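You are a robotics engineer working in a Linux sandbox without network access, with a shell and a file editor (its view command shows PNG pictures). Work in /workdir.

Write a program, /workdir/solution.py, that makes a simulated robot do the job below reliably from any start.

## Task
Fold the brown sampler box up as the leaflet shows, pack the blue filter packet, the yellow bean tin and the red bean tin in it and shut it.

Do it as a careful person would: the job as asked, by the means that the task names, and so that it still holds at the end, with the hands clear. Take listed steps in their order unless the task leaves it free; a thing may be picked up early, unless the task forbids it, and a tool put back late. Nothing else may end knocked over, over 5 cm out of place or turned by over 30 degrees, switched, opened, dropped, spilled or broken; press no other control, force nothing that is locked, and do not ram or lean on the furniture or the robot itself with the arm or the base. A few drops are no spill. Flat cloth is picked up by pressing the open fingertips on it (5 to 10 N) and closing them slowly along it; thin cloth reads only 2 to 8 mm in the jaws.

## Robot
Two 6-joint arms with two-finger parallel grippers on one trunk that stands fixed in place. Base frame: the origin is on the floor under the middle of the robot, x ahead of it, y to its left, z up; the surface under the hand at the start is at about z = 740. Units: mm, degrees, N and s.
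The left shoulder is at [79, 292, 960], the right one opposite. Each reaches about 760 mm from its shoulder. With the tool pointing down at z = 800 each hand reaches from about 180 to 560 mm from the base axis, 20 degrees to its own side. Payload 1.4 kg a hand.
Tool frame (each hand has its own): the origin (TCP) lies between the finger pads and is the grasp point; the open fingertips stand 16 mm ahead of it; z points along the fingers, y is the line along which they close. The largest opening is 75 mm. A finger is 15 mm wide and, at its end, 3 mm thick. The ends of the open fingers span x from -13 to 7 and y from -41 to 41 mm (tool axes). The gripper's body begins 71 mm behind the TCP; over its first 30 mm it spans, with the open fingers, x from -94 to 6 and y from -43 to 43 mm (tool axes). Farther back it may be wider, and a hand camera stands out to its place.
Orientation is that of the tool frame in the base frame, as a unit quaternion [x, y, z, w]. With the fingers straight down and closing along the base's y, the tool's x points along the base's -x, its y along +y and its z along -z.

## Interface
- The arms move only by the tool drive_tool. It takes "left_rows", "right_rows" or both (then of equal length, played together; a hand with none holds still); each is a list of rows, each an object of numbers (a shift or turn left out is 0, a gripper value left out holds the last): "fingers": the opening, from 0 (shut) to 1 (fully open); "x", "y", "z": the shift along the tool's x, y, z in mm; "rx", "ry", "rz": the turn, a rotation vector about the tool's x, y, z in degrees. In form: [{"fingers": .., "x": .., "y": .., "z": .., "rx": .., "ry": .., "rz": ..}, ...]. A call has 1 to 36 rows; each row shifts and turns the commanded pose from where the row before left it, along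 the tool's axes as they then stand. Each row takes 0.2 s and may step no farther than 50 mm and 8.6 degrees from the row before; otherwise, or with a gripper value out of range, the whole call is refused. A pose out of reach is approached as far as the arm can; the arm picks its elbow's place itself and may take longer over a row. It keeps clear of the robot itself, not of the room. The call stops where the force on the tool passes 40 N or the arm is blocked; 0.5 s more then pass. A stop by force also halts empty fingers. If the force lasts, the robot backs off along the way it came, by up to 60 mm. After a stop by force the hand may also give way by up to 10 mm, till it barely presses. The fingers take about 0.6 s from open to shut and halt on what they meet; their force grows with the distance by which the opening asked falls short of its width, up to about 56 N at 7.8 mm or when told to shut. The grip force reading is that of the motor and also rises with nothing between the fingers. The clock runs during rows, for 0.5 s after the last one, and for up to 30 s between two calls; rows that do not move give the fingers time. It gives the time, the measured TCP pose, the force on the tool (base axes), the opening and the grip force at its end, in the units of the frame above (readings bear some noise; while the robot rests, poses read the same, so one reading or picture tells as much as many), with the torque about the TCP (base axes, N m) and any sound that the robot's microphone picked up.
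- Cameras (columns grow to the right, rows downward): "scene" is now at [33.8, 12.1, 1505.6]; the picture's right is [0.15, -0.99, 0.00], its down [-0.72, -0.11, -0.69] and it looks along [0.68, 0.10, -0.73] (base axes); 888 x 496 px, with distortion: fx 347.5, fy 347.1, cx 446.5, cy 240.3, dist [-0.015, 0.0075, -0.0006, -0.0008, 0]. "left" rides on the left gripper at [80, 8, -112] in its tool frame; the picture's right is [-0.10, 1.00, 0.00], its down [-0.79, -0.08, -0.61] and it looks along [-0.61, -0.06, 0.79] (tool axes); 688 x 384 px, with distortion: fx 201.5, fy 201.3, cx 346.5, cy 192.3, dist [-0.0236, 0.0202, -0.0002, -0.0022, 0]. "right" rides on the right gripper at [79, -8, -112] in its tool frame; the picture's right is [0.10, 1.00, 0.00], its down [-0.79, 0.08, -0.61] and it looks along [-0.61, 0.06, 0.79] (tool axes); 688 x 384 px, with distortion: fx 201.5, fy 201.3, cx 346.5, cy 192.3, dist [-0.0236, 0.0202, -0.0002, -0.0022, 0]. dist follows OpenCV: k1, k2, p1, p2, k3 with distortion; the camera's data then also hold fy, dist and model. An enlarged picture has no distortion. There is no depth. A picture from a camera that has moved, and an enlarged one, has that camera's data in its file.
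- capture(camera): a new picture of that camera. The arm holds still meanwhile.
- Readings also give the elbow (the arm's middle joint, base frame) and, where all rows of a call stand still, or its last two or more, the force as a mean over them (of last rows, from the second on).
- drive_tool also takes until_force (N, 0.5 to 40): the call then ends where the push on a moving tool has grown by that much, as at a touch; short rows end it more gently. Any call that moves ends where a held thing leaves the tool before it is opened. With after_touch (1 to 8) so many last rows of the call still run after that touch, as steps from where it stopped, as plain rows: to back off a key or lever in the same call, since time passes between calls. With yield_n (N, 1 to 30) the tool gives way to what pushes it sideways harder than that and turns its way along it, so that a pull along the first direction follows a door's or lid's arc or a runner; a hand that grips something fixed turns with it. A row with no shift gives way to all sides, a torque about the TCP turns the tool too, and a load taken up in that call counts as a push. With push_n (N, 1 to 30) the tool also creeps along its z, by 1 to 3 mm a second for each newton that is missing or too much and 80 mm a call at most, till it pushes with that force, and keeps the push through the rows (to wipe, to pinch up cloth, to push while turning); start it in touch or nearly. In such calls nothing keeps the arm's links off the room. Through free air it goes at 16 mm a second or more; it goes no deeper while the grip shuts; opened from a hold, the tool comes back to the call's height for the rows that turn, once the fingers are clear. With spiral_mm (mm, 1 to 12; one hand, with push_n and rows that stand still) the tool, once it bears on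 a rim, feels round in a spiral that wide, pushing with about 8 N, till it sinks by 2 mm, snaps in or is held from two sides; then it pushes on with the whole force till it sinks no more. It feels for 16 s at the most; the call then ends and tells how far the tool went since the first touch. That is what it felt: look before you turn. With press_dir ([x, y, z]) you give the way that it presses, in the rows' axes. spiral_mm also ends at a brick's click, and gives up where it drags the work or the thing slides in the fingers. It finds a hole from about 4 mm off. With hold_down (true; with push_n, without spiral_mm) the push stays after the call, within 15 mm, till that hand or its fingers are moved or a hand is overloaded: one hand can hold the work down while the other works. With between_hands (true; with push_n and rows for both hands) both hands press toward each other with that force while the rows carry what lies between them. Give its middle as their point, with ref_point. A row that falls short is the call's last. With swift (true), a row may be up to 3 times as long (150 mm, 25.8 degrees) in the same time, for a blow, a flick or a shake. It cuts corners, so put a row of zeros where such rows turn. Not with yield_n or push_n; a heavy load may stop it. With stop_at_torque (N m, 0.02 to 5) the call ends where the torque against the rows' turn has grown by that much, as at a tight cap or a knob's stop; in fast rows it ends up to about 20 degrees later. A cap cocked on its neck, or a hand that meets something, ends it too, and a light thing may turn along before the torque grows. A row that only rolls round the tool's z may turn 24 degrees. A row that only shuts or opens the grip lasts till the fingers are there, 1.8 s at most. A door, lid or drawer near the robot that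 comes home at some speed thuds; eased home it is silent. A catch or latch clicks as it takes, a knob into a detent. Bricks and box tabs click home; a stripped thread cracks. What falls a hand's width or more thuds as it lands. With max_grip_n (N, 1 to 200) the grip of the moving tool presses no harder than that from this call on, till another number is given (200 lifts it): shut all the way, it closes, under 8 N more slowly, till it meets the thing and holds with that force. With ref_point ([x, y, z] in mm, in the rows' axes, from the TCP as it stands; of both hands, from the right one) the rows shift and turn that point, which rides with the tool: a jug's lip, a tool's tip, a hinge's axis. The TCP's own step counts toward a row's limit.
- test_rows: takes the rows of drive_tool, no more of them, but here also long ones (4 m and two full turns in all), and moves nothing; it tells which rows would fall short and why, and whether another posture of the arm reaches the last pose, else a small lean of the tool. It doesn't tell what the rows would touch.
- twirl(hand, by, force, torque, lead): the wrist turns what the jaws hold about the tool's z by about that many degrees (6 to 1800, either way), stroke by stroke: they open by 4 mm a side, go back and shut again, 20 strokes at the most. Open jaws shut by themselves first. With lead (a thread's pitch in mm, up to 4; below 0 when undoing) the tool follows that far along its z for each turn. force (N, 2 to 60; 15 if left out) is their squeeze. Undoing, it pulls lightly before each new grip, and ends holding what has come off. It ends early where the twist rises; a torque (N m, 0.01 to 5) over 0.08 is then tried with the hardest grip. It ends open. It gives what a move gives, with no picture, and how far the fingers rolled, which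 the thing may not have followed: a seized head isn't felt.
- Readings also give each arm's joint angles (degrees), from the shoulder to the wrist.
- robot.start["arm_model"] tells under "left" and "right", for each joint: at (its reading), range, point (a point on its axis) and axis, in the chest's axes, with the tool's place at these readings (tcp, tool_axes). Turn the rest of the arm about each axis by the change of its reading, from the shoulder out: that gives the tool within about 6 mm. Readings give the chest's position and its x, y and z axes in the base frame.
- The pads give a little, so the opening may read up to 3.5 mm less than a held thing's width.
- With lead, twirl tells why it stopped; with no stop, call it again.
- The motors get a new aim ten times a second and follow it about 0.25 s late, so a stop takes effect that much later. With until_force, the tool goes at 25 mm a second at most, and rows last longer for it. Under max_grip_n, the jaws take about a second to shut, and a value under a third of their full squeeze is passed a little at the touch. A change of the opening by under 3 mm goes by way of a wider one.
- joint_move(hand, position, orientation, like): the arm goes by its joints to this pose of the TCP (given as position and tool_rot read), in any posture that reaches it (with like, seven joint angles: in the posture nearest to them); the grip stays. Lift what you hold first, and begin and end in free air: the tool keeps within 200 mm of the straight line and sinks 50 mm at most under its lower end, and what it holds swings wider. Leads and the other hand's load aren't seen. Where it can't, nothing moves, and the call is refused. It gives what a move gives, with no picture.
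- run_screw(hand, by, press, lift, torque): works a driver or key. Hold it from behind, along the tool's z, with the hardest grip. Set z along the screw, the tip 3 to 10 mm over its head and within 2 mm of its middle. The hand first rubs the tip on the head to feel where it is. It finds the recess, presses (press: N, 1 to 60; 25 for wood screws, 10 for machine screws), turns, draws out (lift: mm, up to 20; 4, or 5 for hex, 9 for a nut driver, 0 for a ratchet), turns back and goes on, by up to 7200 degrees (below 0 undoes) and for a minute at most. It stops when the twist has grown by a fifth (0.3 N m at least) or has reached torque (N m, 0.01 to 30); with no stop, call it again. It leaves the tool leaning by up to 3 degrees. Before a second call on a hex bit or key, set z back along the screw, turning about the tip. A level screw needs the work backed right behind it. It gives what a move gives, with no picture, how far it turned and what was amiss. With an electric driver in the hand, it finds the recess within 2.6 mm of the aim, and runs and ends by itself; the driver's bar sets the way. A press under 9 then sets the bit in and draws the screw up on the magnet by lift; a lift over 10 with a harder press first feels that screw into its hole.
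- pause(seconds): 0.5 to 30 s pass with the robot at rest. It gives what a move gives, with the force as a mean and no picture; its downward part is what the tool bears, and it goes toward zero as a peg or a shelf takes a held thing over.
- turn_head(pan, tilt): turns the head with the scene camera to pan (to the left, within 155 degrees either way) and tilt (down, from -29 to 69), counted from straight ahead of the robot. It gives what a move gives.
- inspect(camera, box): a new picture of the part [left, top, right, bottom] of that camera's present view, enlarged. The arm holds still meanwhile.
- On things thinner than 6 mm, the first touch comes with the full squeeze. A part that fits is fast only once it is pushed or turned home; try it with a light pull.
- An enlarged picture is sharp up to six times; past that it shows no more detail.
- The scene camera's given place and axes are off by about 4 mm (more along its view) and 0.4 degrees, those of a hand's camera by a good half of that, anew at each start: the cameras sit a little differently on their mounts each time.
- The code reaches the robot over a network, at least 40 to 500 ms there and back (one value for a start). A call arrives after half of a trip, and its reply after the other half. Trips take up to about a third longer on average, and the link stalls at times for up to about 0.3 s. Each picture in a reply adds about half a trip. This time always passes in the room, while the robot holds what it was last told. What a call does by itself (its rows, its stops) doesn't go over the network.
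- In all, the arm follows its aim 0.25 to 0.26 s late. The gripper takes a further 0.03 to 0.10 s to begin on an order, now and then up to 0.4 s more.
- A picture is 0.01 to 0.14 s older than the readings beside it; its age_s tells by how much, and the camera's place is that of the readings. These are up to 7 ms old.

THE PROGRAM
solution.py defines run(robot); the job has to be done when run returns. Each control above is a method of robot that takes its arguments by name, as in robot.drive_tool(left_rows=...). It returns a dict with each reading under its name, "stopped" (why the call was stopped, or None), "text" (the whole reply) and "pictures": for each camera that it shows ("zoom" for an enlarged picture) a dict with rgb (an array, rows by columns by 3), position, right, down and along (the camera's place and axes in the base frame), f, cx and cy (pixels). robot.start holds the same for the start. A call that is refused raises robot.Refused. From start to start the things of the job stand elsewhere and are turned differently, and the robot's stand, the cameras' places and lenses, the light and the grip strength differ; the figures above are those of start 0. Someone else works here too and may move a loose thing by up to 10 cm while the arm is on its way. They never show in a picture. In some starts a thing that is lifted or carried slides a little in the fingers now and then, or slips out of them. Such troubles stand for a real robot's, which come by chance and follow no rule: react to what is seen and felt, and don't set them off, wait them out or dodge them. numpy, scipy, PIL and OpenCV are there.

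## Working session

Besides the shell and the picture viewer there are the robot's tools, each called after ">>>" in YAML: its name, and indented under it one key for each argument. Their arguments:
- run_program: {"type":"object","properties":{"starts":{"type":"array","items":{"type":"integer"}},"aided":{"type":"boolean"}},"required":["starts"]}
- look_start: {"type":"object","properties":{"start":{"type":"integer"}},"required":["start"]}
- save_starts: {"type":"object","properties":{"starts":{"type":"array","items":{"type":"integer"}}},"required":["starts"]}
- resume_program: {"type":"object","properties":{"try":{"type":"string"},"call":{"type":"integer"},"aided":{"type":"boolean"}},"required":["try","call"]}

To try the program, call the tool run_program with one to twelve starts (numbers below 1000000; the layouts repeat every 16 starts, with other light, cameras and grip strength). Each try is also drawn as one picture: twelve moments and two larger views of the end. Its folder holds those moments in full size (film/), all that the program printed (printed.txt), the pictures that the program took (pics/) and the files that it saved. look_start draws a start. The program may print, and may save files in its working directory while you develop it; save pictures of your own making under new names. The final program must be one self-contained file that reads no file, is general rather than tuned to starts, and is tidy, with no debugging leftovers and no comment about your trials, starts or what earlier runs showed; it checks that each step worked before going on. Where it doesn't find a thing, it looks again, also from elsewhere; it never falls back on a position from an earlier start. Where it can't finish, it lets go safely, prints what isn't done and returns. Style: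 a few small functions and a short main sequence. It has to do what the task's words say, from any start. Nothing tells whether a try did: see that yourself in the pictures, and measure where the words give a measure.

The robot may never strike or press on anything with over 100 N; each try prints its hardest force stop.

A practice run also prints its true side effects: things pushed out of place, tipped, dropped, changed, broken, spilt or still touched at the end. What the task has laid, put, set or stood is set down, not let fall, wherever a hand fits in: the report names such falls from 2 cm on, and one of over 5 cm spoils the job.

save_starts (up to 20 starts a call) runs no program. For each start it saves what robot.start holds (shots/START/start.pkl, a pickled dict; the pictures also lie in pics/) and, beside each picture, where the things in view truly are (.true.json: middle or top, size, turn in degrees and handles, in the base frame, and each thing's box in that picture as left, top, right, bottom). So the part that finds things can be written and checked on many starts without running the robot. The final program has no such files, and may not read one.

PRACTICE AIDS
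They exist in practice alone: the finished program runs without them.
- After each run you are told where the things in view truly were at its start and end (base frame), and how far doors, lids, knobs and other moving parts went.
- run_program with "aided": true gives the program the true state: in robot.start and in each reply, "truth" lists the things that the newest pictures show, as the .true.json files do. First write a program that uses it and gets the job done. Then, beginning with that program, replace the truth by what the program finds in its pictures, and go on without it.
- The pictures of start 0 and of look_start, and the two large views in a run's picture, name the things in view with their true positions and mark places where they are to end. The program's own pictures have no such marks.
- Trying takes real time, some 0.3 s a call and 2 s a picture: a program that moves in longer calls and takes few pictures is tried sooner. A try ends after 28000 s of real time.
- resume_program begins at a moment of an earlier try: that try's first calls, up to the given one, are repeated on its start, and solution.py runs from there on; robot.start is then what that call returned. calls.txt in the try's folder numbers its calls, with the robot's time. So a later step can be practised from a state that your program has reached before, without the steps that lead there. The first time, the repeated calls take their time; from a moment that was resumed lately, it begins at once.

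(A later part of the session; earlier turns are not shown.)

```bash
cd /workdir/src; wc -l *.py; cat a_arm.py
```

```text
  388 a_arm.py
   96 b_truth.py
  654 c_steps.py
   32 z_debug.py
 1170 total
"""Fold the sampler box as its leaflet shows, pack the three goods in it and shut it.

Lengths are in mm, angles in degrees, forces in N; poses are 4 x 4 matrices. The box's own frame
has its origin under the middle of the floor panel, x away from the robot and y toward the front wall.
"""
import re
from collections import namedtuple
from itertools import product

import cv2
import numpy as np
from numpy.linalg import inv, norm
from scipy.optimize import least_squares
from scipy.spatial.transform import Rotation

TABLE = 740.0
SIDE = {"left": 1, "right": -1}
OTHER = {"left": "right", "right": "left"}


class Trouble(Exception):
    """A move or a look did not go as planned; the step may be tried again."""


class GiveUp(Exception):
    """A step failed too often."""


# ---------------------------------------------------------------- poses

def sin(angle):
    return np.sin(np.radians(angle))


def cos(angle):
    return np.cos(np.radians(angle))


def rx(a):
    return np.array([[1, 0, 0], [0, cos(a), -sin(a)], [0, sin(a), cos(a)]])


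def ry(a):
    return np.array([[cos(a), 0, sin(a)], [0, 1, 0], [-sin(a), 0, cos(a)]])


def rz(a):
    return np.array([[cos(a), -sin(a), 0], [sin(a), cos(a), 0], [0, 0, 1]])


def pose_of(rotation, position):
    pose = np.eye(4)
    pose[:3, :3], pose[:3, 3] = rotation, position
    return pose


def on_table(x, y, yaw=0.0):
    return pose_of(rz(yaw), [x, y, TABLE])


def yaw_of(pose):
    return np.degrees(np.arctan2(pose[1, 0], pose[0, 0]))


def twist(v):
    """The pose given by a shift and a rotation vector."""
    return pose_of(Rotation.from_rotvec(v[3:], degrees=True).as_matrix(), v[:3])


def untwist(pose):
    return np.r_[pose[:3, 3], Rotation.from_matrix(pose[:3, :3]).as_rotvec(degrees=True)]


def apply(pose, points):
    return np.asarray(points) @ pose[:3, :3].T + pose[:3, 3]


def shifted(pose, by):
    return pose_of(pose[:3, :3], pose[:3, 3] + by)


def raised(pose, by):
    return shifted(pose, [0, 0, by])


def apart(a, b):
    """Distance and angle between two poses."""
    v = untwist(inv(a) @ b)
    return norm(v[:3]), norm(v[3:])


def between(a, b, count):
    """Evenly spaced poses from just after a up to b."""
    v = untwist(inv(a) @ b)
    return [a @ twist(v * (i + 1) / count) for i in range(count)]


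# ---------------------------------------------------------------- one arm

TIP = np.array([0, 0, 16.0])
WRIST = np.array([-44, 0, -166.3])
CAMERA = np.array([85, 0, -122.0])
CORNERS = np.array([[x, y, -86.0] for x in (-94, 6) for y in (-43, 43)])  # of the gripper's body
FLANGE = ry(90)
LOW = np.array([-148, -88, 2, -88, 2, -118.0])
HIGH = np.array([173, 118, 175, 88, 178, 118.0])
STIFFNESS = np.array([350, 350, 400, 15, 15, 12.0])  # of the joints, N m per radian
SAG = 0.065  # bend that the motors do not read, degrees per N m

Aim = namedtuple("Aim", "pose wrench width")


def aim(pose, force=(0, 0, 0), at=TIP, width=None):
    """A waypoint: a pose, the force to be put on the work at a point of the tool, and an opening."""
    return Aim(pose, np.r_[force, np.cross(pose[:3, :3] @ at, force) / 1000], width)


def tool(point, z, x, lean=0, at=TIP):
    """The tool pose with its point `at` on `point`; a negative lean tips it toward its camera."""
    z = np.array(z) / norm(z)
    x = x - z * (z @ x)
    x = x / norm(x)
    rotation = np.column_stack([x, np.cross(z, x), z]) @ ry(lean)
    return pose_of(rotation, point - rotation @ at)


def read_pose(reading, hand):
    return pose_of(Rotation.from_quat(reading[hand + "_tool_rot"]).as_matrix(), reading[hand + "_position"])


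class Arm:
    """Kinematics of one soft arm, and what it was last told."""

    def __init__(self, hand, reading):
        self.side = SIDE[hand]
        self.base = np.array([60, 300.0 * self.side, 960])
        self.error = np.zeros(15)  # joint offsets, shift of the base, twist of the camera
        self.sent = read_pose(reading, hand)
        self.goal = aim(self.true_pose(self.sent))
        self.mount = inv(self.sent) @ camera_pose(reading["pictures"][hand])
        self.plate = 165  # front edge of the plate that carries the arms
        self.holding = None

    def links(self, q):
        """The tool's pose, and a point on each joint's axis with that axis."""
        turn = rz(-self.side * q[0])
        upper = turn @ ry(q[1])
        fore = upper @ ry(q[2] - 90)
        pitch = fore @ ry(q[3])
        swing = pitch @ rz(self.side * (q[4] - 90))
        roll = swing @ rx(-self.side * q[5])
        points = np.cumsum([self.base, turn @ [20, 0, 0], upper @ [0, 0, 264], fore @ [245, 0, 60],
                            pitch @ [74, 0, 0], np.zeros(3)], axis=0)
        axes = np.array([[0, 0, -self.side], *[turn[:, 1]] * 3, self.side * pitch[:, 2], -self.side * swing[:, 0]])
        return pose_of(roll @ FLANGE, points[5] - roll @ FLANGE @ WRIST), points, axes

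    def joints(self, pose):
        """Joint angles for a pose, or None if it is too far."""
        x, y, z = apply(pose, WRIST) - self.base
        heading = np.degrees(np.arctan2(y, x))
        local = rz(-heading) @ pose[:3, :3] @ FLANGE.T
        swing = np.degrees(np.arcsin(np.clip(local[1, 0], -1, 1)))
        pitch = np.degrees(np.arctan2(-local[2, 0], local[0, 0]))
        rest = (ry(pitch) @ rz(swing)).T @ local
        out, z = np.hypot(x, y) - 20 - 74 * cos(pitch), z + 74 * sin(pitch)
        fore = np.hypot(245, 60)
        bend = (out ** 2 + z ** 2 - 264 ** 2 - fore ** 2) / (2 * 264 * fore)
        if abs(bend) > 1:
            return None
        shoulder = np.degrees(np.arctan2(out, z) - np.arctan2(fore * np.sqrt(1 - bend ** 2), 264 + fore * bend))
        elbow = np.degrees(np.arccos(bend) + np.arctan2(60, 245))
        return np.array([-self.side * heading, shoulder, elbow, (pitch - shoulder - elbow + 270) % 360 - 180,
                         self.side * swing + 90, -self.side * np.degrees(np.arctan2(rest[2, 1], rest[1, 1]))])

    def torques(self, q, wrench=np.zeros(6)):
        """Joint torques from the arm's own weight, and those that a wrench at the tool takes."""
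        pose, points, axes = self.links(q)
        centres = np.array([points[1:3].mean(0), points[2:4].mean(0), points[4], points[4] + 30 * pose[:3, 2],
                            apply(pose, [-34, 0, -86])])
        weights = np.outer([1.5, 1.0, 0.45, 0.4, 0.65], [0, 0, -9.81])
        moments = np.cross(centres - points[:, None], weights) / 1000
        own = np.triu(np.einsum("jkc,jc->jk", moments, axes), -1).sum(1)
        return own, (axes * (np.cross(pose[:3, 3] - points, wrench[:3]) / 1000 + wrench[3:])).sum(1)

    def true_pose(self, read, wrench=np.zeros(6), error=None):
        """Where the tool really is when the motors read this pose and it bears this wrench."""
        error = self.error if error is None else error
        q = self.joints(read)
        if q is None:
            return read
        return shifted(self.links(q + error[:6] + SAG * sum(self.torques(q, wrench)))[0], error[6:9])

    def order(self, pose, wrench=np.zeros(6)):
        """The joint angles to ask for so that the tool really gets to the pose and exerts the wrench."""
        q = self.joints(shifted(pose, -self.error[6:9]))
        if q is None:
            return None
        own, work = self.torques(q, wrench)
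        return q - self.error[:6] - SAG * (own - work) + np.degrees(work / STIFFNESS)

    def room(self, pose):
        """How far a pose keeps from the joints' limits and from the robot's plate, in degrees or the like."""
        q = self.order(pose)
        if q is None:
            return -99
        ahead = apply(pose, [WRIST, CAMERA, *CORNERS])[:, 0] - self.plate - [35, 20, 15, 15, 15, 15]
        return min((q - LOW).min(), (HIGH - q).min(), q[2] - 25, ahead.min() / 3)

    def within_reach(self, pose):
        """The pose, tipped outward about the fingertips as far as the arm needs."""
        tip = apply(pose, TIP)
        axis = np.cross([0, 0, -1], tip - self.base)
        for angle in range(70):
            rotation = twist(np.r_[0, 0, 0, axis / norm(axis) * angle])[:3, :3] @ pose[:3, :3]
            tipped = pose_of(rotation, tip - rotation @ TIP)
            q = self.joints(shifted(tipped, -self.error[6:9]))
            if q is not None and q[2] - self.error[2] > 28 and q[3] - self.error[3] < 86:
                return tipped
        raise Trouble("a pose is out of reach")

    def command(self, pose, wrench=np.zeros(6)):
        q = np.clip(self.order(self.within_reach(pose), wrench), LOW + 1.5, HIGH - 1.5)
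        return self.links(q)[0], q

    def plan(self, way, step, turn):
        """Commanded poses and openings along a way of Aims, plain poses and plain openings."""
        stations = []
        for goal in way if isinstance(way, list) else [way]:
            last = self.goal
            if isinstance(goal, np.ndarray):
                goal = aim(goal)
            elif not isinstance(goal, Aim):
                goal = last._replace(width=goal)
            far, angle = apart(last.pose, goal.pose)
            count = int(max(1, np.ceil(far / step), np.ceil(angle / turn), abs(goal.wrench - last.wrench)[:3].max() / 5))
            for i, pose in enumerate(between(last.pose, goal.pose, count)):
                wrench = last.wrench + (goal.wrench - last.wrench) * (i + 1) / count
                stations.append((self.command(pose, wrench)[0], goal.width if i == 0 else None))
            self.goal = goal
        return stations

    def rows(self, pose, width, count):
        """The rows that lead from the pose last sent to this one."""
        rows = []
        for station in between(self.sent, pose, count):
            rows.append(dict(zip(("x", "y", "z", "rx", "ry", "rz"), untwist(inv(self.sent) @ station).tolist())))
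            self.sent = station
        if width is not None:
            rows[0]["fingers"] = float(np.clip(width / 75, 0, 1))
        return rows


# ---------------------------------------------------------------- both arms

FULL_GRIP = 200


class Bot:
    """The robot's moves, in true poses."""

    def __init__(self, robot):
        self.robot = robot
        self.reading = robot.start
        self.arms = {hand: Arm(hand, robot.start) for hand in SIDE}
        self.clicks = 0

    def call(self, control, **arguments):
        try:
            reply = getattr(self.robot, control)(**arguments)
        except self.robot.Refused as refusal:
            raise Trouble(f"{control} was refused: {refusal}") from None
        if "left_position" in reply:
            self.reading = reply
        self.clicks += "".join(re.findall(r"heard:.*", reply["text"])).count("click")
        return reply

    def pose(self, hand):
        wrench = np.r_[self.reading[hand + "_ft_force"], self.reading[hand + "_torque"]]
        return self.arms[hand].true_pose(read_pose(self.reading, hand), wrench * (norm(wrench[:3]) > 5))

    def goal(self, hand):
        return self.arms[hand].goal.pose

    def width(self, hand):
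        return self.reading[hand + "_grip_width"]

    def miss(self, hand):
        """How far the fingertips are from where they should be."""
        return norm(apply(self.pose(hand), TIP) - apply(self.goal(hand), TIP))

    def go(self, step=30, turn=8, grip=None, **ways):
        """Play a way for one hand or both. Raises Trouble if a hand is stopped or cannot get there."""
        plans = {hand: self.arms[hand].plan(way, step, turn) for hand, way in ways.items()}
        options = {} if grip is None else {"max_grip_n": float(grip)}
        total, done, hitches = max(map(len, plans.values())), 0, 0
        while done < total:
            rows, ends = self.batch(plans, done, total)
            reply = self.call("drive_tool", **rows, **options)
            why, done = reply["stopped"] or "", ends[-1]
            if not why and "out of reach" not in reply["text"]:
                continue
            for hand in SIDE if why else list(plans):
                plans.setdefault(hand, [(self.arms[hand].sent, None)])
                self.arms[hand].sent = read_pose(reply, hand)
                self.arms[hand].plate += 4 * ("robot's body" in reply["text"])
            row = re.search(r"row (\d+)", why)
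            done = min(ends[min(int(row[1]), len(ends)) - 1] if row else done, total - 1)
            hitches += 1 if why else 3
            if hitches > 5 or ("left the tool" not in why and any(hand + " hand" in why for hand in ways)):
                for hand in plans:
                    self.arms[hand].goal = aim(self.pose(hand))
                raise Trouble(why or "a hand fell short")

    def batch(self, plans, done, total):
        """One call's worth of rows, and for each row the number of stations that it completes."""
        rows, ends = {hand + "_rows": [] for hand in plans}, []
        while done < total and len(ends) < 30:
            stations = {hand: plan[min(done, len(plan) - 1)] for hand, plan in plans.items()}
            count = 1 + int(max(max(np.divide(apart(self.arms[hand].sent, pose), (49, 8.5)))
                                for hand, (pose, _) in stations.items()))
            for hand, (pose, width) in stations.items():
                rows[hand + "_rows"] += self.arms[hand].rows(pose, width, count)
            done += 1
            ends += [done] * count
        return rows, ends

    def lift(self, hand, height):
        """Bring the fingertips up to at least this height over the table."""
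        short = TABLE + height - apply(self.goal(hand), TIP)[2]
        if short > 5:
            self.go(**{hand: raised(self.goal(hand), short)})

    def travel(self, hand, pose, height):
        """Go to above the pose, keeping the fingertips this high over the table."""
        arm = self.arms[hand]
        self.lift(hand, height)
        pose = arm.within_reach(raised(pose, max(0, TABLE + height - apply(pose, TIP)[2])))
        sent, q = arm.command(pose)
        try:
            reply = self.call("joint_move", hand=hand, position=sent[:3, 3].tolist(), like=np.insert(q, 2, 0).tolist(),
                              orientation=Rotation.from_matrix(sent[:3, :3]).as_quat().tolist())
        except Trouble:
            return self.go(**{hand: pose})
        arm.sent, arm.goal = sent, aim(pose)
        if reply["stopped"]:
            arm.sent, arm.goal = read_pose(reply, hand), aim(self.pose(hand))
            raise Trouble(reply["stopped"])

    def land(self, hand, pose):
        """Feel downward for the surface under the pose; gives how much higher than thought it is."""
        for depth in range(3, 14, 2):
            self.go(**{hand: raised(pose, -depth)}, step=4)
            if self.reading[hand + "_ft_force"][2] > 5:
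                break
        return self.pose(hand)[2, 3] - pose[2, 3]

    def let_go(self, hand):
        """End a hold and lift the hand off the work."""
        arm, pose = self.arms[hand], self.goal(hand)
        if arm.holding:
            opening = [35, 35] if arm.holding == "clamp" else []
            behind = raised(pose, 80) if opening else shifted(raised(pose, 6), -85 * pose[:3, 2])
            arm.holding = None
            self.go(**{hand: [pose, *opening, behind, shifted(behind, [-20, 50 * arm.side, 45])]},
                    step=40, grip=FULL_GRIP)

    def park(self, hand):
        rest = tool([250, 480 * SIDE[hand], TABLE + 250], [0, 0, -1], [-1, 0, 0])
        self.let_go(hand)
        if apart(self.goal(hand), rest)[0] > 20:
            self.travel(hand, rest, 110)

    def back_off(self):
        """Let go of whatever is held, wherever the hands are, and park them."""
        for hand in ("right", "left"):
            self.arms[hand].holding = None
            for _ in range(3):
                try:
                    pose, opening = self.goal(hand), min(75, self.width(hand) + 20)
                    if apply(pose, TIP)[2] < TABLE + 230:
                        self.go(**{hand: [pose, opening, opening, shifted(pose, -30 * pose[:3, 2] + [0, 0, 30])]},
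                                grip=FULL_GRIP)
                    self.park(hand)
                    break
                except Trouble:
                    continue
```

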